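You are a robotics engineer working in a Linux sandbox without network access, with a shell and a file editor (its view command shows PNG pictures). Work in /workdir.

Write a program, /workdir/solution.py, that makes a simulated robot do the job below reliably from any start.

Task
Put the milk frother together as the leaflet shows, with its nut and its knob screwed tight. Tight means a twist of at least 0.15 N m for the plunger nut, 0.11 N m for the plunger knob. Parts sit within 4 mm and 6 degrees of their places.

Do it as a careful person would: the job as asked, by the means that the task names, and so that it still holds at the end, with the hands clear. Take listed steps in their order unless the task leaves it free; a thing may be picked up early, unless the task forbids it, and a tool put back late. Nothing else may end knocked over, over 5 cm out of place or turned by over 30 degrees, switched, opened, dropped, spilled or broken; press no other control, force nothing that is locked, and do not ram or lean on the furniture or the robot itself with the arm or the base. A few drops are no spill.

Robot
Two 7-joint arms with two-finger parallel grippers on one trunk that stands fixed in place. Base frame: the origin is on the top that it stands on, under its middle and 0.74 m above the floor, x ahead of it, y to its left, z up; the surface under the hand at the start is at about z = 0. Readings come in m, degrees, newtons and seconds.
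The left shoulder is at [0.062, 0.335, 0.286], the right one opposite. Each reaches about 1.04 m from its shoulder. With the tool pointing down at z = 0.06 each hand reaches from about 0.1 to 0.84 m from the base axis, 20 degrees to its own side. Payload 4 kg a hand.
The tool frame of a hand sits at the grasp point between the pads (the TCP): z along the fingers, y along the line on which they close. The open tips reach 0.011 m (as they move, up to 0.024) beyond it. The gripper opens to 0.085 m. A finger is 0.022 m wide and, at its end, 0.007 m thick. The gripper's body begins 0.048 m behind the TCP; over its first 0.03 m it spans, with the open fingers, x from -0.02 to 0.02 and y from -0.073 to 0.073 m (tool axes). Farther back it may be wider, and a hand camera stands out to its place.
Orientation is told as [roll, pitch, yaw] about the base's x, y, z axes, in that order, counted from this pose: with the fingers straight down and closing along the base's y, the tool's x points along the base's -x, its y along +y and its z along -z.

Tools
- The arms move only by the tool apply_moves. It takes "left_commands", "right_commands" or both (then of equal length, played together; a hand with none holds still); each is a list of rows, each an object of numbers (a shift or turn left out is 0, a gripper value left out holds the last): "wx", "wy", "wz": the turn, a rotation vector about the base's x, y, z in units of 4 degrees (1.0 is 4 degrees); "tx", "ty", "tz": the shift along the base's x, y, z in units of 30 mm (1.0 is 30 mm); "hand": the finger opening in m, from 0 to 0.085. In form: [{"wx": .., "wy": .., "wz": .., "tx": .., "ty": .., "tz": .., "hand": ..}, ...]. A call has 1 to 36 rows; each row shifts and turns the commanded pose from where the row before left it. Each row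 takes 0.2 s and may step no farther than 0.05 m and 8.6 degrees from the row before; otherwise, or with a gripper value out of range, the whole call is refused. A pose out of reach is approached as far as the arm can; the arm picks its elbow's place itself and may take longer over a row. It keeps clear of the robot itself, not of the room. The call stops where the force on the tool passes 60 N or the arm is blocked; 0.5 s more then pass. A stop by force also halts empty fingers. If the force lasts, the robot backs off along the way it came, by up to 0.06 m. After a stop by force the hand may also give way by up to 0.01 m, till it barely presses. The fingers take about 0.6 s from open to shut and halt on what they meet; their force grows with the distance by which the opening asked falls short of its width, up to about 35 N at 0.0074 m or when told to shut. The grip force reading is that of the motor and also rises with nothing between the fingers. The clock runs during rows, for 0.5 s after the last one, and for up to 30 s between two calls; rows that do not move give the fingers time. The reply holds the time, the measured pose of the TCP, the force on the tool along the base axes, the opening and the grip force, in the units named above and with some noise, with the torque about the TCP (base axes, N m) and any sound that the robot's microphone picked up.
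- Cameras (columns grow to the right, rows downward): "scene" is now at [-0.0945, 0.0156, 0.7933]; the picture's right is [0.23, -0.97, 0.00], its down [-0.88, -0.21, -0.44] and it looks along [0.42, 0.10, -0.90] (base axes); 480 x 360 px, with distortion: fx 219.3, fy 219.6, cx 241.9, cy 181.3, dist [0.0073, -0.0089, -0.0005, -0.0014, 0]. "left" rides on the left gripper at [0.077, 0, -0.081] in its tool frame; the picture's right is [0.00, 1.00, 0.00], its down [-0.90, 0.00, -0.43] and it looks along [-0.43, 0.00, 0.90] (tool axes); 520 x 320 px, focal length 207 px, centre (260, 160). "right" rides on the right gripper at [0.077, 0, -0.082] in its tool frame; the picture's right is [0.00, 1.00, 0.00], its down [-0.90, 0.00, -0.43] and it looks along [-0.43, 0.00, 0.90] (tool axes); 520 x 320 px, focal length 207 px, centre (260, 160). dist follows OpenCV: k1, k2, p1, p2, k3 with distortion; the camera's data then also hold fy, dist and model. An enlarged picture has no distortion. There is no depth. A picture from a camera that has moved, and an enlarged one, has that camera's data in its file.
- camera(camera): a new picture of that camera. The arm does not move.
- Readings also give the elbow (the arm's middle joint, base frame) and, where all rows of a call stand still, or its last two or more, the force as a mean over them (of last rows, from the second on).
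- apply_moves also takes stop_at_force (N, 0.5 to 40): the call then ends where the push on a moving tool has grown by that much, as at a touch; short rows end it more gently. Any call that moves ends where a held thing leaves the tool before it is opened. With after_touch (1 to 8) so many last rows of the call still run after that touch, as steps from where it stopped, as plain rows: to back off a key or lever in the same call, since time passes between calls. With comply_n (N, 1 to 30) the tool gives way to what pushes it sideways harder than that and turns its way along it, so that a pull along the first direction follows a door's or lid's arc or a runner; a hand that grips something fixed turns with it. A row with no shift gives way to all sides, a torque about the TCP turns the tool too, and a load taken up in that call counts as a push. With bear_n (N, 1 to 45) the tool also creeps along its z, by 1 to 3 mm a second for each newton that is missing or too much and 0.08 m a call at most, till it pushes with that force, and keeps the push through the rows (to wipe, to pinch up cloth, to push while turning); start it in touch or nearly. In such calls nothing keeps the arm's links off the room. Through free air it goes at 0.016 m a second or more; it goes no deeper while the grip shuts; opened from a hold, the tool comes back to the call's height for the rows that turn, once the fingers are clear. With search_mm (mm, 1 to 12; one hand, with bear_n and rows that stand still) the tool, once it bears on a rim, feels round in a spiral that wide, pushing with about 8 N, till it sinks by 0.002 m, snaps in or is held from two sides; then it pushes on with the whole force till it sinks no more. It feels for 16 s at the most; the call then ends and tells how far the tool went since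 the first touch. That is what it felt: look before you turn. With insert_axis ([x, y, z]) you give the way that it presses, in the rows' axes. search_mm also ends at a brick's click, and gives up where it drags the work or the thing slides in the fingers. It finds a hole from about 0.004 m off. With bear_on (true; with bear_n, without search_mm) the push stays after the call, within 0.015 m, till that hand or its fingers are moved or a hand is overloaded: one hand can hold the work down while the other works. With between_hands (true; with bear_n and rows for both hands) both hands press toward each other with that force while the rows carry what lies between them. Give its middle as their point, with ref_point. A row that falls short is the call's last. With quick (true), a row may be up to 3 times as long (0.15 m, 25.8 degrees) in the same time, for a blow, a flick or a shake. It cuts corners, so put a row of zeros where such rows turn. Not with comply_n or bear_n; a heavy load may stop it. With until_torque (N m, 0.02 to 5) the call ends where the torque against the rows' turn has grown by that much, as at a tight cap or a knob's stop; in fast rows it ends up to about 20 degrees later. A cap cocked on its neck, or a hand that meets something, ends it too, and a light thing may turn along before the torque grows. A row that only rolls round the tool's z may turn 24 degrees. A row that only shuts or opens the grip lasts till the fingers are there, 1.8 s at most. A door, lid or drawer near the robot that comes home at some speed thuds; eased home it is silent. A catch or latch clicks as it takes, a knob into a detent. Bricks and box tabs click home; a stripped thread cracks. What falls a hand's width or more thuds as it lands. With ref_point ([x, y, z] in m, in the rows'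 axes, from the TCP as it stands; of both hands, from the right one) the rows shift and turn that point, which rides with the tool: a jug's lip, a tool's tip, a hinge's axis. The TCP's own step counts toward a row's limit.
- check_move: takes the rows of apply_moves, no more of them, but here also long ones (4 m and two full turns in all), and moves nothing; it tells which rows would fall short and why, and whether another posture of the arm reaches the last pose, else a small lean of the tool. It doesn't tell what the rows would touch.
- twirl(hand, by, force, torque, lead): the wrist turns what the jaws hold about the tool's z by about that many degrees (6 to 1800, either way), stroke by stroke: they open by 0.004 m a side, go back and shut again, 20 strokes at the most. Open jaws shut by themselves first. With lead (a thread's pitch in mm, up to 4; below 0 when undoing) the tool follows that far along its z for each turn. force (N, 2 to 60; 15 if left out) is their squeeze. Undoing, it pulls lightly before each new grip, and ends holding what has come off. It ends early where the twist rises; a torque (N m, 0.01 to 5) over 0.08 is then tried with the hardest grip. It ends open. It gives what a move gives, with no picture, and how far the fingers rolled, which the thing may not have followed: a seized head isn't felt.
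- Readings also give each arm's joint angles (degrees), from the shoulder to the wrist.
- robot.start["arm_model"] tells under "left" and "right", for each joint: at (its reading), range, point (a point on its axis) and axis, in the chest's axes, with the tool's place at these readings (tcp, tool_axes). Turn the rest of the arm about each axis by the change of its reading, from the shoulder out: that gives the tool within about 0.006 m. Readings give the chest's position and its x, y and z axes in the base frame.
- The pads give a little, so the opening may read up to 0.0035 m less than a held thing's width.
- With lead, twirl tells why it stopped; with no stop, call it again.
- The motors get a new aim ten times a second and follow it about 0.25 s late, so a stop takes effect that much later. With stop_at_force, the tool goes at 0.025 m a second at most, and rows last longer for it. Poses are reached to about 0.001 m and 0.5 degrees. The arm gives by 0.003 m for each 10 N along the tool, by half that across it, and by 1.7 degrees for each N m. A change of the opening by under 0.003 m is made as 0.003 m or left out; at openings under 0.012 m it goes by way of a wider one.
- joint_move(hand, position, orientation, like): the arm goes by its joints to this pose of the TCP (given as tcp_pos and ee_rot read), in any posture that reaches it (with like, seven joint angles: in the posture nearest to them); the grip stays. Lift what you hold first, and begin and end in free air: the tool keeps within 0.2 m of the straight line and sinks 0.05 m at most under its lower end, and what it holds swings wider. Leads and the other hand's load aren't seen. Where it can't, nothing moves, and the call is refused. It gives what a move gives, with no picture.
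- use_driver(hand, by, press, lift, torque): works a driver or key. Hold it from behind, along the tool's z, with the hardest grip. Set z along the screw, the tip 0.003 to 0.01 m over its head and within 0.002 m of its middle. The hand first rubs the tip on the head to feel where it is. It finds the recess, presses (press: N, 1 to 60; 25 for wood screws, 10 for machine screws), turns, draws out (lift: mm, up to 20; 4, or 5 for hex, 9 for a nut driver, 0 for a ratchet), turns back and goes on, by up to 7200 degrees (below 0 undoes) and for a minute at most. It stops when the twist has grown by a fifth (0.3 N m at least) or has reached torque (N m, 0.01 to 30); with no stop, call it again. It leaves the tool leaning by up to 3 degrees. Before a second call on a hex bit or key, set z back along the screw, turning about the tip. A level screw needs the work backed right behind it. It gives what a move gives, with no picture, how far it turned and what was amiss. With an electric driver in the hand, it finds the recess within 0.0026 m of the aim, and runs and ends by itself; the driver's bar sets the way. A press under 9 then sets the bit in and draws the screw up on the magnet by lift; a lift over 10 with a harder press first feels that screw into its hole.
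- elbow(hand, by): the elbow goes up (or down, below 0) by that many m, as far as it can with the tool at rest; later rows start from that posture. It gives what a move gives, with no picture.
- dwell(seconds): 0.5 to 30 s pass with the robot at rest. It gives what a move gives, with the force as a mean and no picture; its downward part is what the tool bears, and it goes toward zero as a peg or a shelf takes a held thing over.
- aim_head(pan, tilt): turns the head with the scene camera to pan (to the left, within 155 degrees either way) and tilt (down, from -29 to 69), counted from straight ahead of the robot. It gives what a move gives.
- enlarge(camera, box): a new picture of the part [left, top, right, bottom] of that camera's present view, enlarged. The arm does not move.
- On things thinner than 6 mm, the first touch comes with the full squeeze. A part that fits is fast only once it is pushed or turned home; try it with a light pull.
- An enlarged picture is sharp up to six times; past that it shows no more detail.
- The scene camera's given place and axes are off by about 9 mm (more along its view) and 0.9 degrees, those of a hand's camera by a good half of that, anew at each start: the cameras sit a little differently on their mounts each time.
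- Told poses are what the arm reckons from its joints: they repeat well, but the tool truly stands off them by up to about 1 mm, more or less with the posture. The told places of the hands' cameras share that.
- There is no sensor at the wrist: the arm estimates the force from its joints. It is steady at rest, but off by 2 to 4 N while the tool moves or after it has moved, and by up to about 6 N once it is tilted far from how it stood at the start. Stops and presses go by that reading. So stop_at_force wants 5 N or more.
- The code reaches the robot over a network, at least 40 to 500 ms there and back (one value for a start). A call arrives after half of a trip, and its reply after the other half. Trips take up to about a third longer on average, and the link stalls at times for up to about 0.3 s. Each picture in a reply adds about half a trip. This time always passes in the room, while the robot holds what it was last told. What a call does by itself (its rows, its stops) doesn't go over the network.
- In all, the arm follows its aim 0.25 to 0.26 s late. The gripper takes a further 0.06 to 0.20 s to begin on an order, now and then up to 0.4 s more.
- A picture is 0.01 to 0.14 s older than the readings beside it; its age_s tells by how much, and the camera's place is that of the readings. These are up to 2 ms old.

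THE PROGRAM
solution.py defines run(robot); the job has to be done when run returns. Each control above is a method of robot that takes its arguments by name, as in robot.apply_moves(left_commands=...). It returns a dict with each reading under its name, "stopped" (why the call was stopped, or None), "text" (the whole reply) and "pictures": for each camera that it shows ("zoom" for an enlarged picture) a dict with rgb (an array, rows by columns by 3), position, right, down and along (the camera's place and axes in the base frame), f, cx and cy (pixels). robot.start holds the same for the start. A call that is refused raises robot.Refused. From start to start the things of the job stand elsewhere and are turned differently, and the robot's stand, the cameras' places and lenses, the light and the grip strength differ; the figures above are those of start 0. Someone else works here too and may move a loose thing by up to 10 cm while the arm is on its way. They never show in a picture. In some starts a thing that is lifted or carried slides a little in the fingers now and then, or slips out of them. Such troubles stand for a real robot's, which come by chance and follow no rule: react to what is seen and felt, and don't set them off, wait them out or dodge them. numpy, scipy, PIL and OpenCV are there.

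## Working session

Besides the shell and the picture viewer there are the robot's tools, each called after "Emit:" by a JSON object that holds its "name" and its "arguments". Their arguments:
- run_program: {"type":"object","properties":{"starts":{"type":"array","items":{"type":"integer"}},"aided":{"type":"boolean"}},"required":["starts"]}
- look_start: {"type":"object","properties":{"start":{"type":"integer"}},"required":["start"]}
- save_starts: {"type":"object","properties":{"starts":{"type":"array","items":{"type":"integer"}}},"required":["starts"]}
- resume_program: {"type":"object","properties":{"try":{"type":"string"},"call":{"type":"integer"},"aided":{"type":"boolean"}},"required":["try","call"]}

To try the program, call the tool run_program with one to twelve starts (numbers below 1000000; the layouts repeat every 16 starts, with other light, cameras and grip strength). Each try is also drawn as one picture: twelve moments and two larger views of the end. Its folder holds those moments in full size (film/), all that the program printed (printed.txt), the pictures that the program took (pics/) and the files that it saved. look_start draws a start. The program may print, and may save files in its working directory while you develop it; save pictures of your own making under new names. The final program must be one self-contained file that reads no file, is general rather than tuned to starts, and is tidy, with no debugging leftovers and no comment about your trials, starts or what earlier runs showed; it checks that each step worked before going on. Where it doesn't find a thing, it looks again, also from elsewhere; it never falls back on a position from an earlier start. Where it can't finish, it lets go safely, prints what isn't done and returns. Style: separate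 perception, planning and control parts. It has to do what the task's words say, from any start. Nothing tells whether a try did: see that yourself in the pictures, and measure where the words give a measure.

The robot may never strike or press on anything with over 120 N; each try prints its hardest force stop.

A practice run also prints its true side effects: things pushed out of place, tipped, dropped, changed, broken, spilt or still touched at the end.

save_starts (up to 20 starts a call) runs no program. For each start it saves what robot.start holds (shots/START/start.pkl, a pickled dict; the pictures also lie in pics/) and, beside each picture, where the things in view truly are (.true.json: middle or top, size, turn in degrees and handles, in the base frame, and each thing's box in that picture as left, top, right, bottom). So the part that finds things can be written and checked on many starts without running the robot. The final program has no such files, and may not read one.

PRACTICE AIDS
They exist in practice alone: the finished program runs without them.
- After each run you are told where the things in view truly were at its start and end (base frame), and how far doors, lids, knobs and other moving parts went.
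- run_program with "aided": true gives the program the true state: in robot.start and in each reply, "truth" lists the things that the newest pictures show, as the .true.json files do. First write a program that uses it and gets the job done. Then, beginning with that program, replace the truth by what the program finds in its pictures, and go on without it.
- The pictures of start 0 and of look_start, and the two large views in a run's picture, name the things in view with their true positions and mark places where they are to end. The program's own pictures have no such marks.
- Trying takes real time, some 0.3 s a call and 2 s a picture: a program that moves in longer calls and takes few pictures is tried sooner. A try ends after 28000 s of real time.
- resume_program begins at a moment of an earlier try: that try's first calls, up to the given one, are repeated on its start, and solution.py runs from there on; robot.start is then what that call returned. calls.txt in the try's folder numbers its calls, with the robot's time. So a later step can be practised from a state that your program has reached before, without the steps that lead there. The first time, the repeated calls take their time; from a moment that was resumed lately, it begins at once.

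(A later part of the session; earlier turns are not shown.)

```bash
cd /workdir; ls; wc -l src/* dev/*; cat src/a_geometry.py src/b_parts.py src/c0_view.py
```

```text
dev
pics
runs
shots
solution.py
src
start0
    128 src/a_geometry.py
     41 src/b_parts.py
     25 src/c0_view.py
    249 src/d_planning.py
    159 src/e_control.py
     48 dev/data_run.py
      8 dev/dry.py
     12 dev/exp_head.py
     29 dev/fake.py
    133 dev/lib0.py
  15087 dev/m.png
     10 dev/mont.py
     21 dev/ortho.py
     14 dev/sheet.py
   6751 dev/sheet0.png
   7266 dev/sheet1.png
     19 dev/stub.py
     13 dev/t1.py
      3 dev/x.sh
  30016 total
"""Put a milk frother together as its leaflet shows.

Order of work: plunger into the jug; coarse sieve, spacer, fine sieve and nut onto its rod; the nut
screwed tight (for this the plunger comes out of the jug and goes back in); lid; knob screwed tight.

The file has five parts: geometry, perception, planning, control and the job itself.
Lengths are in metres, angles in degrees and forces in newtons. A pose is a 4 x 4 matrix in the
base frame. Functions on poses and points take whole arrays of them.
"""
from dataclasses import dataclass

import cv2
import numpy as np
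from scipy.optimize import least_squares
from scipy.spatial import ConvexHull
from scipy.spatial.transform import Rotation

# ======================================================================================
# Geometry
# ======================================================================================

UP = np.array([0.0, 0.0, 1.0])
FLAT = np.array([1.0, 1.0, 0.0])
TOOL_DOWN = np.diag([-1.0, 1.0, -1.0])


class Trouble(Exception):
    """A step did not work."""


def length(v):
    return np.linalg.norm(v, axis=-1)


def unit(v):
    v = np.asarray(v, float)
    return v / (length(v)[..., None] + 1e-12)


def dot(a, b):
    return np.sum(a * b, axis=-1)


def angle(a, b):
    return np.degrees(np.arccos(np.clip(dot(unit(a), unit(b)), -1, 1)))


def heading(azimuth):
    a = np.radians(azimuth)
    return np.stack([np.cos(a), np.sin(a), np.zeros_like(a)], -1)


def rotation(vector):
    """Rotation matrices from rotation vectors in degrees."""
    vector = np.asarray(vector, float)
    matrices = Rotation.from_rotvec(vector.reshape(-1, 3), degrees=True).as_matrix()
    return matrices.reshape(vector.shape + (3,))


def turn_between(start, end):
    """Rotation vectors, in degrees and base axes, that take one orientation to another."""
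    change = end[..., :3, :3] @ np.swapaxes(start[..., :3, :3], -1, -2)
    vectors = Rotation.from_matrix(change.reshape(-1, 3, 3)).as_rotvec(degrees=True)
    return vectors.reshape(change.shape[:-1])


def axes(z, x_hint):
    """Orientation with the given z axis and its x axis as near to the hint as may be."""
    z = unit(z)
    x = unit(x_hint - z * dot(z, x_hint)[..., None])
    return np.stack(np.broadcast_arrays(x, np.cross(z, x), z), -1)


def axes_round(z):
    """Some orientation with the given z axis."""
    return axes(z, np.eye(3)[np.argmin(np.abs(z))])


def pose(position, orientation):
    position = np.asarray(position, float)
    result = np.zeros(np.broadcast_shapes(position.shape[:-1], orientation.shape[:-2]) + (4, 4))
    result[..., :3, :3], result[..., :3, 3], result[..., 3, 3] = orientation, position, 1
    return result


def origin(poses):
    return poses[..., :3, 3]


def carry(poses, points):
    """Base-frame places of points that are given in the frame of each pose."""
    return np.asarray(points) @ np.swapaxes(poses[..., :3, :3], -1, -2) + origin(poses)[..., None, :]


def shifted(poses, shift):
    return pose(origin(poses) + shift, poses[..., :3, :3])


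def backed(poses, distance):
    """Tool poses drawn back along the fingers."""
    return shifted(poses, -distance * poses[..., :3, 2])


def turned(poses, vector, pivot):
    spin = rotation(vector)
    lever = (spin @ (origin(poses) - pivot)[..., None])[..., 0]
    return pose(pivot + lever, spin @ poses[..., :3, :3])


def between(start, end, count):
    """Evenly spaced poses after `start` up to `end`, along a new axis before the matrices."""
    share = np.arange(1, count + 1)[:, None] / count
    positions = origin(start)[..., None, :] + share * (origin(end) - origin(start))[..., None, :]
    spin = rotation(share * turn_between(start, end)[..., None, :])
    return pose(positions, spin @ start[..., None, :3, :3])


def route(*stations, step=0.03, turn=8.0):
    """Poses in short steps through the stations, the first station included."""
    stations = np.broadcast_arrays(*stations)
    legs = [stations[0][..., None, :, :]]
    for start, end in zip(stations, stations[1:]):
        steps = max(length(origin(end) - origin(start)).max() / step,
                    length(turn_between(start, end)).max() / turn)
        legs.append(between(start, end, max(1, int(np.ceil(steps)))))
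    return np.concatenate(legs, -3)


# The parts. Each has its own frame: the origin in the middle of its underside, z along its bore.

JUG, PLUNGER, COARSE, SPACER = 'jug', 'plunger', 'coarse sieve', 'spacer'
FINE, NUT, LID, KNOB = 'fine sieve', 'nut', 'lid', 'knob'


@dataclass(frozen=True)
class Part:
    colour: str
    drums: tuple            # cylinders that make it up: radius, bottom, top
    grip: float = 0.0       # height of the middle of the stretch that the pads take
    reach: float = 0.0      # how far the fingertips may go below that
    width: float = 0.0      # its width there
    reversible: bool = False

    @property
    def radius(self):
        return max(drum[0] for drum in self.drums)

    @property
    def height(self):
        return max(drum[2] for drum in self.drums)


SIEVE_DRUMS = ((0.034, 0, 0.004), (0.010, 0.004, 0.011))
PARTS = {
    JUG: Part('steel', ((0.039, 0, 0.105),)),
    PLUNGER: Part('steel', ((0.033, 0, 0.004), (0.003, 0.004, 0.150)), 0.136, 0.014, 0.006),
    COARSE: Part('red', SIEVE_DRUMS, 0.0075, 0.0025, 0.020),
    SPACER: Part('yellow', ((0.009, 0, 0.011),), 0.0055, 0.0035, 0.018, reversible=True),
    FINE: Part('blue', SIEVE_DRUMS, 0.0075, 0.0025, 0.020),
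    NUT: Part('black', ((0.013, 0, 0.014),), 0.007, 0.0045, 0.0255, reversible=True),
    LID: Part('black', ((0.036, 0, 0.008), (0.041, 0.008, 0.011), (0.011, 0.011, 0.027)),
              0.021, 0.0055, 0.022),
    KNOB: Part('wood', ((0.015, 0, 0.026),), 0.011, 0.008, 0.030),
}
BOARD_TOP = 0.010
JUG_FLOOR = 0.004
HANDLE = (0.056, 0.022, 0.015, 0.100)       # distance from the jug's axis, radius, bottom, top


# ======================================================================================
# Perception
# ======================================================================================


class View:
    """A picture with its camera."""

    def __init__(self, picture, mount=np.eye(4)):
        frame = axes(picture['along'], picture['right'])
        self.told = pose(picture['position'], frame)
        self.camera = self.told @ mount
        self.rgb = np.asarray(picture['rgb'], np.float32)
        self.focal, self.centre = picture['f'], np.array([picture['cx'], picture['cy']])
        self.size = np.array(self.rgb.shape[1::-1])

    @property
    def eye(self):
        return origin(self.camera)

    def project(self, points):
        local = (points - self.eye) @ self.camera[:3, :3]
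        return self.centre + self.focal * local[..., :2] / np.maximum(local[..., 2:], 1e-3)
```

```bash
cd /workdir; cat src/d_planning.py
```

```text
# ======================================================================================
# Planning
# ======================================================================================

FINGERTIP = 0.024           # beyond the TCP, with the fingers nearly shut
PAD_HALF_WIDTH = 0.011
TRAVEL_HEIGHT = 0.25
JOINT_SPEED = 17.0
IMPOSSIBLE = 500.0          # plans are costed in seconds; this much rules one out
MAST = [(0, 0, 0.02, 0.06), (0, 0, 0.06, 0.055)] + [
    (-0.125 * (z - 0.1), 0, z, 0.035) for z in np.arange(0.1, 0.85, 0.04)]


def hand_balls(opening):
    """Balls (x, y, z, radius in the tool frame) that fill the hand and wrist, fingertips first."""
    y = opening / 2
    tips = [(x, s * (y + 0.005), 0.016, 0.008) for x in (-0.004, 0.004) for s in (-1, 1)]
    fingers = [(0, s * (y + out), z, radius) for s in (-1, 1)
               for out, z, radius in ((0.007, -0.002, 0.012), (0.016, -0.025, 0.017))]
    body = [(0, across, -0.062, 0.022) for across in (-0.052, -0.026, 0, 0.026, 0.052)]
    camera = [(0.078, 0, -0.092, 0.024)] + [(0.055, s, -0.15, 0.024) for s in (-0.025, 0.025)]
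    wrist = [(0, 0, -0.108, 0.042)] + [(0, 0, -z, 0.048) for z in (0.15, 0.19, 0.23, 0.27, 0.31)]
    return np.array(tips + fingers + body + camera + wrist)


def balls_at(poses, balls):
    centres = carry(poses, balls[:, :3])
    return np.concatenate([centres, np.broadcast_to(balls[:, 3:], centres.shape[:-1] + (1,))], -1)


def gap(balls, others):
    """Least distance between two sets of balls."""
    a, b = balls[..., :, None, :], others[..., None, :, :]
    return (length(a[..., :3] - b[..., :3]) - a[..., 3] - b[..., 3]).min((-1, -2))


def shortfall(room, wanted, least=0.0):
    """The cost of having less room than is wanted."""
    share = np.clip((wanted - room) / (wanted - least), 0, None)
    return 20 * share ** 2 + IMPOSSIBLE * (share > 1)


def outside_box(excess):
    """Signed distance to a box or drum, from how far a point is beyond each pair of its faces."""
    return length(np.maximum(excess, 0)) + np.minimum(excess.max(-1), 0)


class Chain:
    """The kinematics of one arm."""

    def __init__(self, start, side):
        model = start['arm_model'][side]
        chest = pose(start['chest position'], np.array(start['chest axes']).T)
        self.at, self.limits = np.array(model['at']), np.array(model['range'])
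        self.points = carry(chest, model['point'])
        self.axes = unit(model['axis']) @ chest[:3, :3].T
        self.tool = chest @ pose(model['tcp'], np.array(model['tool_axes']).T)
        self.foot = self.points[0] * FLAT

    def forward(self, joints):
        """Tool poses, joint places and joint axes for these joint angles."""
        spins = rotation((joints - self.at)[..., None] * self.axes)
        steps = pose(self.points - (spins @ self.points[..., None])[..., 0], spins)
        link, points, directions = np.eye(4), [], []
        for index in range(7):
            link = link @ steps[..., index, :, :]
            points.append(link[..., :3, :3] @ self.points[index] + origin(link))
            directions.append(link[..., :3, :3] @ self.axes[index])
        return link @ self.tool, np.stack(points, -2), np.stack(directions, -2)

    def inverse(self, targets, joints, rounds, moving=1.0):
        """The least change of the moving joints that reaches the targets, and whether it does."""
        for _ in range(rounds):
            tools, points, directions = self.forward(joints)
            miss = np.concatenate([origin(targets) - origin(tools),
                                   0.3 * np.radians(turn_between(tools, targets))], -1)
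            sweep = np.cross(directions, origin(tools)[..., None, :] - points)
            effect = np.swapaxes(np.concatenate([sweep, 0.3 * directions], -1), -1, -2) * moving
            back = np.swapaxes(effect, -1, -2)
            step = (back @ np.linalg.solve(effect @ back + 1e-4 * np.eye(6), miss[..., None]))[..., 0]
            joints = joints + np.degrees(step) / np.maximum(1, 2 * np.abs(step).max(-1, keepdims=True))
        return joints, length(miss) < 0.002

    def postures(self, targets, swivels):
        """Elbow-up postures that reach the targets, each with the index of its target."""
        wrists = origin(backed(targets, 0.31)) - self.foot
        bearings = np.degrees(np.arctan2(wrists[:, 1], wrists[:, 0])) * self.axes[0, 2]
        seeds = np.array([(-swivel, 20, swivel, 100, 0, bend, roll)
                          for swivel in swivels for bend in (60, -50) for roll in (-90, 90)], float)
        index = np.repeat(np.arange(len(targets)), len(seeds))
        joints = np.tile(seeds, (len(targets), 1))
        joints[:, 0] += bearings[index]
        joints, reached = self.inverse(targets[index], joints, 20, np.array([1, 1, 0, 1, 1, 1, 1]))
        joints = (joints + 180) % 360 - 180
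        good = reached & (self.slack(joints) > 0) & (np.abs(joints[:, 0]) < 150)
        _, first = np.unique(np.c_[index, np.round(joints / 5)][good], axis=0, return_index=True)
        return joints[good][first], index[good][first]

    def follow(self, routes, joints):
        """The postures that the arm goes through along each route, and whether it gets through."""
        path, through = [], True
        for stage in range(routes.shape[-3]):
            joints, reached = self.inverse(routes[..., stage, :, :], joints, 3)
            path.append(joints)
            through = through & reached
        return np.stack(path, -2), through

    def slack(self, joints):
        """Degrees left to the nearest joint limit, straight elbow or straight wrist."""
        limits = np.minimum(joints - self.limits[:, 0], self.limits[:, 1] - joints).min(-1)
        return np.minimum(limits, np.minimum(joints[..., 3] - 12, np.abs(joints[..., 5]) - 8))

    def balls(self, joints, hand):
        """Balls that fill the hand, the forearm and the upper arm."""
        tools, points, _ = self.forward(joints)
        shoulder, elbow, wrist = points[..., 1, :], points[..., 3, :], points[..., 5, :]
        links = [end + share * (elbow - end) for end in (wrist, shoulder) for share in np.linspace(0.15, 1, 6)]
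        links = np.stack(links, -2)
        links = np.concatenate([links, np.full(links.shape[:-1] + (1,), 0.055)], -1)
        return np.concatenate([balls_at(tools, hand), links], -2)


class Scene:
    """What is known of the table: the loose things, the board and the big things at the back."""

    def __init__(self, robot_places):
        self.things = {}
        self.board = None
        self.clutter = None
        self.open_places = list(robot_places)

    def off_board(self, points):
        """Signed distance to the board's outline, positive beside it."""
        local = (points - origin(self.board.place)) @ self.board.place[:3, :2]
        return outside_box(np.abs(local) - self.board.half_size)

    def ground(self, point):
        return BOARD_TOP if self.off_board(point) < 0 else 0.0

    def room_to_things(self, balls, ignore=()):
        points, room = balls[..., :3], np.ones(balls.shape[:-1])
        for name, place in self.things.items():
            if name in ignore:
                continue
            drums = [(0, *drum) for drum in PARTS[name].drums] + [HANDLE] * (name == JUG)
            local = (points - origin(place)) @ place[:3, :3]
            for offset, radius, bottom, top in drums:
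                excess = np.stack([np.hypot(local[..., 0] - offset, local[..., 1]) - radius,
                                   np.abs(local[..., 2] - (bottom + top) / 2) - (top - bottom) / 2], -1)
                room = np.minimum(room, outside_box(excess))
        return (room - balls[..., 3]).min(-1)

    def room_to_clutter(self, balls):
        """The leaflet, and whatever else hides much of the table, is taken to lean back from its foot."""
        if self.clutter is None:
            return np.ones(balls.shape[:-2])
        height = balls[..., 2]
        room = np.maximum(0.56 * height - 0.83 * self.clutter.at(balls), height - 0.28)
        return (room - balls[..., 3]).min(-1)

    def room_to_walls(self, balls):
        """The space between places that are known to be open holds no wall."""
        places = self.open_places + [origin(place) for place in self.things.values()]
        if self.board is not None:
            places = places + list(self.board.corners(margin=0.1))
        sides = ConvexHull(np.array(places)[:, :2]).equations
        return -(balls[..., :2] @ sides[:, :2].T + sides[:, 2]).max((-1, -2))

    def risk(self, balls, ignore=()):
        """The cost of passing through these sets of balls, one path for each leading index."""
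        above = balls[..., 4:, :]
        cost = shortfall(self.room_to_things(balls, ignore).min(-1), 0.02, -0.002)
        cost += shortfall((above[..., 2] - above[..., 3]).min((-1, -2)), 0.012, -0.002)
        cost += shortfall(self.room_to_clutter(above).min(-1), 0.03, -0.015)
        cost += shortfall(gap(balls, np.array(MAST)).min(-1), 0.03, -0.005)
        return cost + shortfall(self.room_to_walls(balls).min(-1), -0.04, -0.085)


@dataclass
class Plan:
    side: str
    choice: int             # which of the routes offered
    route: np.ndarray
    joints: np.ndarray      # the postures along it
    swept: np.ndarray       # balls that cover the arm on its way there and along the route
    cost: float


def plan_route(scene, chain, side, joints, routes, costs, hand, ignore=(), swivels=(0,), extra=None):
    """The cheapest of the routes for an arm that first goes by its joints to the route's start."""
    costs = costs + scene.risk(balls_at(routes, hand), ignore)
    costs += shortfall(length((origin(routes) - chain.foot) * FLAT).min(-1), 0.12, 0.09)
    short = np.argsort(costs)[:150]
    short = short[costs[short] < IMPOSSIBLE]
    starts, index = chain.postures(routes[short, 0], swivels) if len(short) else ([], [])
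    if not len(index):
        return None
    index = short[index]
    paths, through = chain.follow(routes[index], starts)
    transfers = joints + np.linspace(0, 1, 10)[1:, None] * (starts - joints)[:, None]
    swept = chain.balls(np.concatenate([transfers, paths], 1), hand)
    totals = (costs[index] + scene.risk(swept, ignore) + IMPOSSIBLE * ~through
              + shortfall(chain.slack(paths).min(-1), 14, 2)
              + np.abs(starts - joints).max(-1) / JOINT_SPEED + np.abs(starts[:, 2]) / 30)
    if extra is not None:
        totals += extra(swept)
    best = np.argmin(totals)
    if totals[best] >= IMPOSSIBLE:
        return None
    return Plan(side, index[best], routes[index[best]], paths[best], swept[best].reshape(-1, 4), totals[best])


def spun_round(tool, pivot, step=15):
    """The tool pose at every turn about the vertical through the pivot."""
    return turned(tool, np.arange(0, 360, step)[:, None] * UP, pivot)


def rest_poses(chain):
    """Poses, high up and near the arm's own foot, where it can wait."""
    outward = np.sign(chain.foot[1])
    places = [chain.foot + reach * heading(outward * bearing) + height * UP
              for bearing in (-50, -30, -10, 15, 35) for reach in (0.27, 0.36) for height in (0.42, 0.55)]
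    return np.concatenate([spun_round(pose(place, TOOL_DOWN), place, 60) for place in places])


def grasps(part, place, floor):
    """Tool poses that take a part across its axis, and how far each leans from that axis."""
    axis = place[:3, 2]
    level = np.cross(UP, axis) if abs(axis[2]) < 0.9999 else np.array([0.0, 1.0, 0.0])
    facing = axes(-axis, np.cross(axis, level))
    spin, lean = (grid.ravel() for grid in np.meshgrid(np.arange(0, 360, 15), np.arange(-180, 180, 5)))
    frames = facing @ rotation(spin[:, None] * UP) @ rotation(lean[:, None] * [0, 1, 0])
    x, y, z = np.moveaxis(frames, -1, 0)
    lean = np.minimum(np.abs(lean), 180 - np.abs(lean)) if part.reversible else np.abs(lean)

    # A slanted pad takes the part nearer to its low corner, which stays off the floor and the disc.
    centre = origin(place) + part.grip * axis
    aside = np.clip(x[:, 2] * 0.012, -0.006, 0.006)
    sag = (PAD_HALF_WIDTH - np.abs(aside)) * np.abs(x[:, 2]) + (part.width / 2 + 0.012) * np.abs(y[:, 2])
    reach = np.minimum(np.maximum(part.reach, 0.0001 * lean),
                       (centre[2] - floor - 0.0015 - sag) / np.maximum(-z[:, 2], 0.1))
    if len(part.drums) > 1 and part.height < 0.1:
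        slant = np.radians(np.minimum(lean, 80))
        reach = np.minimum(reach, (part.reach - PAD_HALF_WIDTH * np.sin(slant)) / np.cos(slant))
    tools = pose(centre + aside[:, None] * x + (reach - FINGERTIP)[:, None] * z, frames)
    usable = (angle(z, -UP) < 68) & (reach > min(part.reach, 0.003) - 0.0035) & ((lean > 25) | (lean % 10 == 0))
    return tools[usable], lean[usable], (part.reach - reach)[usable]
```

```bash
cd /workdir; cat src/e_control.py dev/stub.py dev/data_run.py dev/fake.py dev/mont.py
```

```text
# ======================================================================================
# Control
# ======================================================================================

ROWS_PER_CALL = 36
SHUT = 0.0


class Link:
    """The robot, with its latest readings."""

    def __init__(self, robot):
        self.robot = robot
        self.readings = dict(robot.start)

    def call(self, control, **arguments):
        try:
            reply = getattr(self.robot, control)(**arguments)
        except self.robot.Refused as refusal:
            raise Trouble(f'{control} was refused: {refusal}') from None
        self.readings.update(reply)
        return reply


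class Camera:
    """A camera that rides on something whose pose is known."""

    def __init__(self, link, name, carrier):
        self.link, self.name, self.carrier = link, name, carrier
        self.whole = View(link.robot.start['pictures'][name])
        self.seat = np.linalg.inv(carrier()) @ self.whole.told
        self.mount = np.eye(4)          # its true pose in the frame of its told pose
        self.calibrated = False

    def look(self, point=None, span=None):
        """A new picture: the whole view, or enlarged to show a span of so many metres round a point."""
        size = self.whole.size
        middle, half = size / 2, size / 2
        if point is not None:
            local = carry(np.linalg.inv(self.carrier() @ self.seat @ self.mount), [point])[0]
            half = half * np.clip(self.whole.focal * span / local[2] / size[1], 1 / 6, 1)
            middle = np.clip(self.whole.centre + self.whole.focal * local[:2] / local[2], half, size - half)
        reply = self.link.call('enlarge', camera=self.name, box=np.r_[middle - half, middle + half].tolist())
        return View(reply['pictures']['zoom'], self.mount)


def rows_along(poses):
    """Rows for apply_moves that step from each pose to the next."""
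    steps = np.c_[np.diff(origin(poses), axis=0) / 0.03, turn_between(poses[:-1], poses[1:]) / 4]
    return [dict(zip(('tx', 'ty', 'tz', 'wx', 'wy', 'wz'), map(float, step))) for step in steps]


class Arm:
    """One arm with its gripper and hand camera."""

    def __init__(self, link, side):
        self.link, self.side = link, side
        self.chain = Chain(link.readings, side)
        self.camera = Camera(link, side, lambda: self.pose)

    def reading(self, name):
        return np.array(self.link.readings[f'{self.side}_{name}'], float)

    @property
    def pose(self):
        turn = Rotation.from_euler('xyz', self.reading('ee_rot'), degrees=True).as_matrix()
        return pose(self.reading('tcp_pos'), turn @ TOOL_DOWN)

    @property
    def joints(self):
        return self.reading('joint angles')

    @property
    def opening(self):
        return float(self.reading('opening'))

    @property
    def upthrust(self):
        return float(self.reading('wrist_force')[2])

    def balls(self):
        return self.chain.balls(self.joints, hand_balls(self.opening))

    def play(self, rows, **options):
        """Run the rows; tell why they were stopped, if they were."""
        for first in range(0, len(rows), ROWS_PER_CALL):
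            commands = {f'{self.side}_commands': rows[first:first + ROWS_PER_CALL]}
            stopped = self.link.call('apply_moves', **commands, **options)['stopped']
            if stopped:
                return stopped
        return None

    def go(self, *stations, step=0.035, opening=None):
        """Go in straight lines through free air."""
        rows = rows_along(route(self.pose, *stations, step=step))
        if opening is not None:
            rows[0]['hand'] = opening
        stopped = self.play(rows + [{}])
        if stopped or length(origin(self.pose) - origin(stations[-1])) > 0.008:
            raise Trouble(f'the {self.side} arm did not get there: {stopped}')

    def settle(self, target, step=0.02):
        """Go to a pose in free air, and take out what error is left."""
        self.go(target, step=step)
        if length(origin(self.pose) - origin(target)) > 0.0004:
            self.go(target)

    def swing(self, joints, target):
        """Go by the joints to a pose, in the given posture."""
        if np.abs(joints - self.joints).max() < 3:
            return self.go(target)
        turn = Rotation.from_matrix(target[:3, :3] @ TOOL_DOWN).as_euler('xyz', degrees=True)
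        stopped = self.link.call('joint_move', hand=self.side, position=origin(target).tolist(),
                                 orientation=turn.tolist(), like=joints.tolist())['stopped']
        if stopped:
            raise Trouble(f'the {self.side} arm was stopped: {stopped}')
        return None

    def grip(self, opening):
        self.play([{'hand': opening}])


class Rig:
    """Both arms and the head camera, in the scene."""

    def __init__(self, robot):
        self.link = Link(robot)
        self.arms = {side: Arm(self.link, side) for side in ('left', 'right')}
        self.head = Camera(self.link, 'scene', lambda: np.eye(4))
        places = [arm.chain.foot + 0.08 * heading(bearing) for arm in self.arms.values()
                  for bearing in range(0, 360, 45)]
        self.scene = Scene(places + [origin(arm.pose) for arm in self.arms.values()])

    def other(self, arm):
        return self.arms['left' if arm.side == 'right' else 'right']

    def plan(self, arm, routes, costs, hand, **options):
        return plan_route(self.scene, arm.chain, arm.side, arm.joints, routes, costs, hand, **options)

    def rest(self, arm, avoid):
        """Take an arm to where it waits clear of the given balls."""
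        poses, here = rest_poses(arm.chain), self.other(arm).balls()
        hand = hand_balls(arm.opening)
        costs = shortfall(gap(balls_at(poses, hand), avoid), 0.15, 0.03)
        plan = self.plan(arm, poses[:, None], costs, hand, extra=lambda swept: (
            shortfall(gap(swept[:, -1], avoid), 0.08, 0.01) + shortfall(gap(swept, here).min(-1), 0.05, 0.0)))
        if plan is None:
            raise Trouble(f'the {arm.side} arm has nowhere to wait')
        arm.swing(plan.joints[0], plan.route[0])

    def begin(self, plan):
        """Get the other arm out of the way and go to the start of a planned route."""
        arm = self.arms[plan.side]
        if gap(self.other(arm).balls(), plan.swept) < 0.07:
            self.rest(self.other(arm), plan.swept)
        arm.swing(plan.joints[0], plan.route[0])
        return arm


import pickle
np.set_printoptions(precision=4,suppress=True,linewidth=160)
TN={'frother jug':JUG,'plunger':PLUNGER,'coarse sieve':COARSE,'fine sieve':FINE,'sieve spacer':SPACER,'frother lid':LID,'plunger nut':NUT,'plunger knob':KNOB}
class TBoard:
    def __init__(s,t): s.place=pose(np.array(t['centre'])*FLAT,rotation(t['yaw']*UP)); s.half_size=np.array([.23,.105])
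    def corners(s,margin): return carry(s.place,[(a*(.23+margin),b*(.105+margin),0) for a in(-1,1) for b in(-1,1)])
class TClutter:
    def __init__(s,t): s.place=pose(np.array(t['centre'])*FLAT,rotation(t['yaw']*UP))
    def at(s,P):
        l=(P[...,:3]-origin(s.place))@s.place[:3,:2]; return -outside_box(np.abs(l-[0,.2])-[.21,.2965])
def true_place(t):
    n=TN[t['name']]; c=np.array(t['centre'],float)
    if n==JUG: return pose(c-.019*heading(t['yaw']+90.)-.0525*UP,rotation((t['yaw']+90)*UP))
    return pose(c-PARTS[n].height/2*UP,np.eye(3))
def use_truth(scene,truth):
    for t in truth['things'] if isinstance(truth,dict) else truth:
        if t['name'] in TN: scene.things[TN[t['name']]]=true_place(t)
        elif t['name']=='green board': scene.board=TBoard(t)
        elif t['name']=='frother leaflet': scene.clutter=TClutter(t)
def calibration_routes(jug):
    top=origin(jug)*FLAT
    stations=[]
    for yaw,x,y,z in ((0,.04,0,.30),(30,.06,0,.21),(80,.04,.07,.21),(130,.04,-.07,.21),(170,.04,0,.27)):
        R=rotation(yaw*UP)@TOOL_DOWN
        stations.append(spun_round(pose(top-R@[x,y,0]+z*UP,R),top))
    return stations
def run(robot):
    rig=Rig(robot); scene=rig.scene; rec=[]; L,R=rig.arms['left'],rig.arms['right']
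    use_truth(scene,robot.start['truth']); alltruth={t['name']:t for t in robot.start['truth']}
    def shot(tag,cam,*a):
        v=cam.look(*a); tr=rig.link.readings['truth']; use_truth(scene,tr); alltruth.update({t['name']:t for t in tr})
        rec.append(dict(tag=tag,cam=cam.name,picture=rig.link.readings['pictures']['zoom'],tool=cam.carrier(),truth=dict(alltruth),seen=[t['name'] for t in tr]))
    try:
        rig.link.call('apply_moves',**{a.side+'_commands':[{'tz':float((.44-origin(a.pose)[2])/.15),'hand':0.}]*5 for a in(L,R)})
        rig.link.call('dwell',seconds=.5); print('grip',L.reading('grip_force'),R.reading('grip_force'))
        rig.link.call('apply_moves',left_commands=[{'hand':.085}],right_commands=[{'hand':.085}])
        eye=rig.head.whole.eye
        print('parked',rig.link.readings['time'],origin(L.pose),origin(R.pose))
        shot('scene',rig.head)
        for u in(-.27,0,.27): shot('tile',rig.head,carry(scene.board.place,[[u,0,0]])[0],.45)
        for arm in (L,R):
            st=calibration_routes(scene.things[JUG]); plan=rig.plan(arm,route(*st),np.zeros(24),hand_balls(.085))
            if plan is None: print('no calibration plan',arm.side); continue
            rig.begin(plan)
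            for i,s in enumerate(st):
                if i: arm.go(s[plan.choice])
                shot('cal',arm.camera,origin(scene.things[JUG])+.105*UP,.13)
            print('cal',arm.side,rig.link.readings['time'],plan.joints[-1].round(),arm.joints)
        for name in (PLUNGER,COARSE,SPACER,FINE,NUT,LID,KNOB):
            if name not in scene.things: print('unseen',name); continue
            place=scene.things[name]; part=PARTS[name]
            tools,lean,lack=grasps(part,place,scene.ground(origin(place))); k=lean<=20; tools,lean=tools[k],lean[k]
            pre=backed(tools,.085); hover=shifted(pre,np.maximum(.23-origin(pre)[:,2:],.02)*UP)
            routes=route(hover,pre,backed(tools,.05))
            plans=[p for p in (rig.plan(a,routes,lean/3.,hand_balls(.085),ignore=(name,)) for a in(L,R)) if p]
            if not plans: print('no plan',name); continue
            plan=min(plans,key=lambda p:p.cost); arm=rig.begin(plan); c=origin(place)+part.height/2*UP
            shot('wide '+name,arm.camera,c,.3)
            if length(origin(scene.things[name])-origin(place))>.01: print('MOVED',name,origin(place),origin(scene.things[name]))
            arm.go(pre[plan.choice])
            if name==PLUNGER: shot('tip',arm.camera,origin(place)+.147*UP,.03); shot('wheel',arm.camera,origin(place),.11)
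            else: shot('close '+name,arm.camera,c,2*part.radius+.04)
            if length(origin(scene.things[name])-origin(place))>.01: print('MOVED',name,origin(place),origin(scene.things[name]))
            print(name,arm.side,'cost %.1f lean %d'%(plan.cost,lean[plan.choice]),rig.link.readings['time'],arm.joints)
            arm.go(hover[plan.choice])
    except Trouble as e: print('TROUBLE',e)
    pickle.dump(rec,open('rec.pkl','wb'))
"""kinematic stand-in robot for dry runs: python dev/fake.py START"""
import sys,json,pickle,time,numpy as np,importlib.util
sp=importlib.util.spec_from_file_location('sol','/workdir/solution.py'); S=importlib.util.module_from_spec(sp); sp.loader.exec_module(S)
class Fake:
    class Refused(Exception): pass
    def __init__(s,k):
        s.start=pickle.load(open(f'/workdir/shots/{k}/start.pkl','rb')); T={}
        for c in('scene','left','right'): T.update({t['name']:t for t in json.load(open(f'/workdir/shots/{k}/pics/000_{c}.true.json'))['things']})
        s.start['truth']=list(T.values()); s.ch={h:S.Chain(s.start,h) for h in('left','right')}; s.q={h:np.array(s.start[h+'_joint angles']) for h in s.ch}; s.t=0; s.o={h:.085 for h in s.ch}
    def rep(s):
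        d={'stopped':None,'time':round(s.t,1),'truth':s.start['truth'],'pictures':{'zoom':s.start['pictures']['left']}}
        for h in s.q:
            T=s.ch[h].forward(s.q[h])[0]
            d.update({h+'_tcp_pos':T[:3,3],h+'_ee_rot':S.Rotation.from_matrix(T[:3,:3]@S.TOOL_DOWN).as_euler('xyz',degrees=True),h+'_joint angles':s.q[h].round(1),h+'_opening':s.o[h]})
        return d
    def apply_moves(s,**k):
        for h in s.q:
            if h+'_commands' in k:
                T=s.ch[h].forward(s.q[h])[0]; n=len(k[h+'_commands'])
                for w in k[h+'_commands']:
                    T=S.pose(T[:3,3]+.03*np.array([w.get(a,0) for a in('tx','ty','tz')]),S.rotation(4.*np.array([w.get(a,0) for a in('wx','wy','wz')]))@T[:3,:3]); s.o[h]=w.get('hand',s.o[h])
                    s.q[h],ok=s.ch[h].inverse(T,s.q[h],6)
                    if not ok or s.ch[h].slack(s.q[h])<0: print('!!! LIMIT',h,s.q[h].round())
        s.t+=.2*n+.8; return s.rep()
    def joint_move(s,hand,position,orientation,like): s.t+=np.abs(like-s.q[hand]).max()/17+1; s.q[hand]=np.array(like); return s.rep()
    def __getattr__(s,n): return lambda **k:s.rep()
if __name__=='__main__':
    for k in sys.argv[1:]:
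        t=time.time(); print('=== start',k); S.run(Fake(k)); print('cpu',time.time()-t)
import sys,cv2,numpy as np
out=sys.argv[1]; n=int(sys.argv[2]); fs=sys.argv[3:]
ims=[cv2.imread(f) for f in fs]
h=max(i.shape[0] for i in ims); w=max(i.shape[1] for i in ims)
P=[]
for f,i in zip(fs,ims):
    c=np.zeros((h,w,3),np.uint8); c[:i.shape[0],:i.shape[1]]=i
    cv2.putText(c,f.split('/')[-1][:-4],(3,14),0,0.45,(0,255,255),1); P.append(c)
while len(P)%n: P.append(np.zeros((h,w,3),np.uint8))
cv2.imwrite(out,np.vstack([np.hstack(P[i:i+n]) for i in range(0,len(P),n)]))
```

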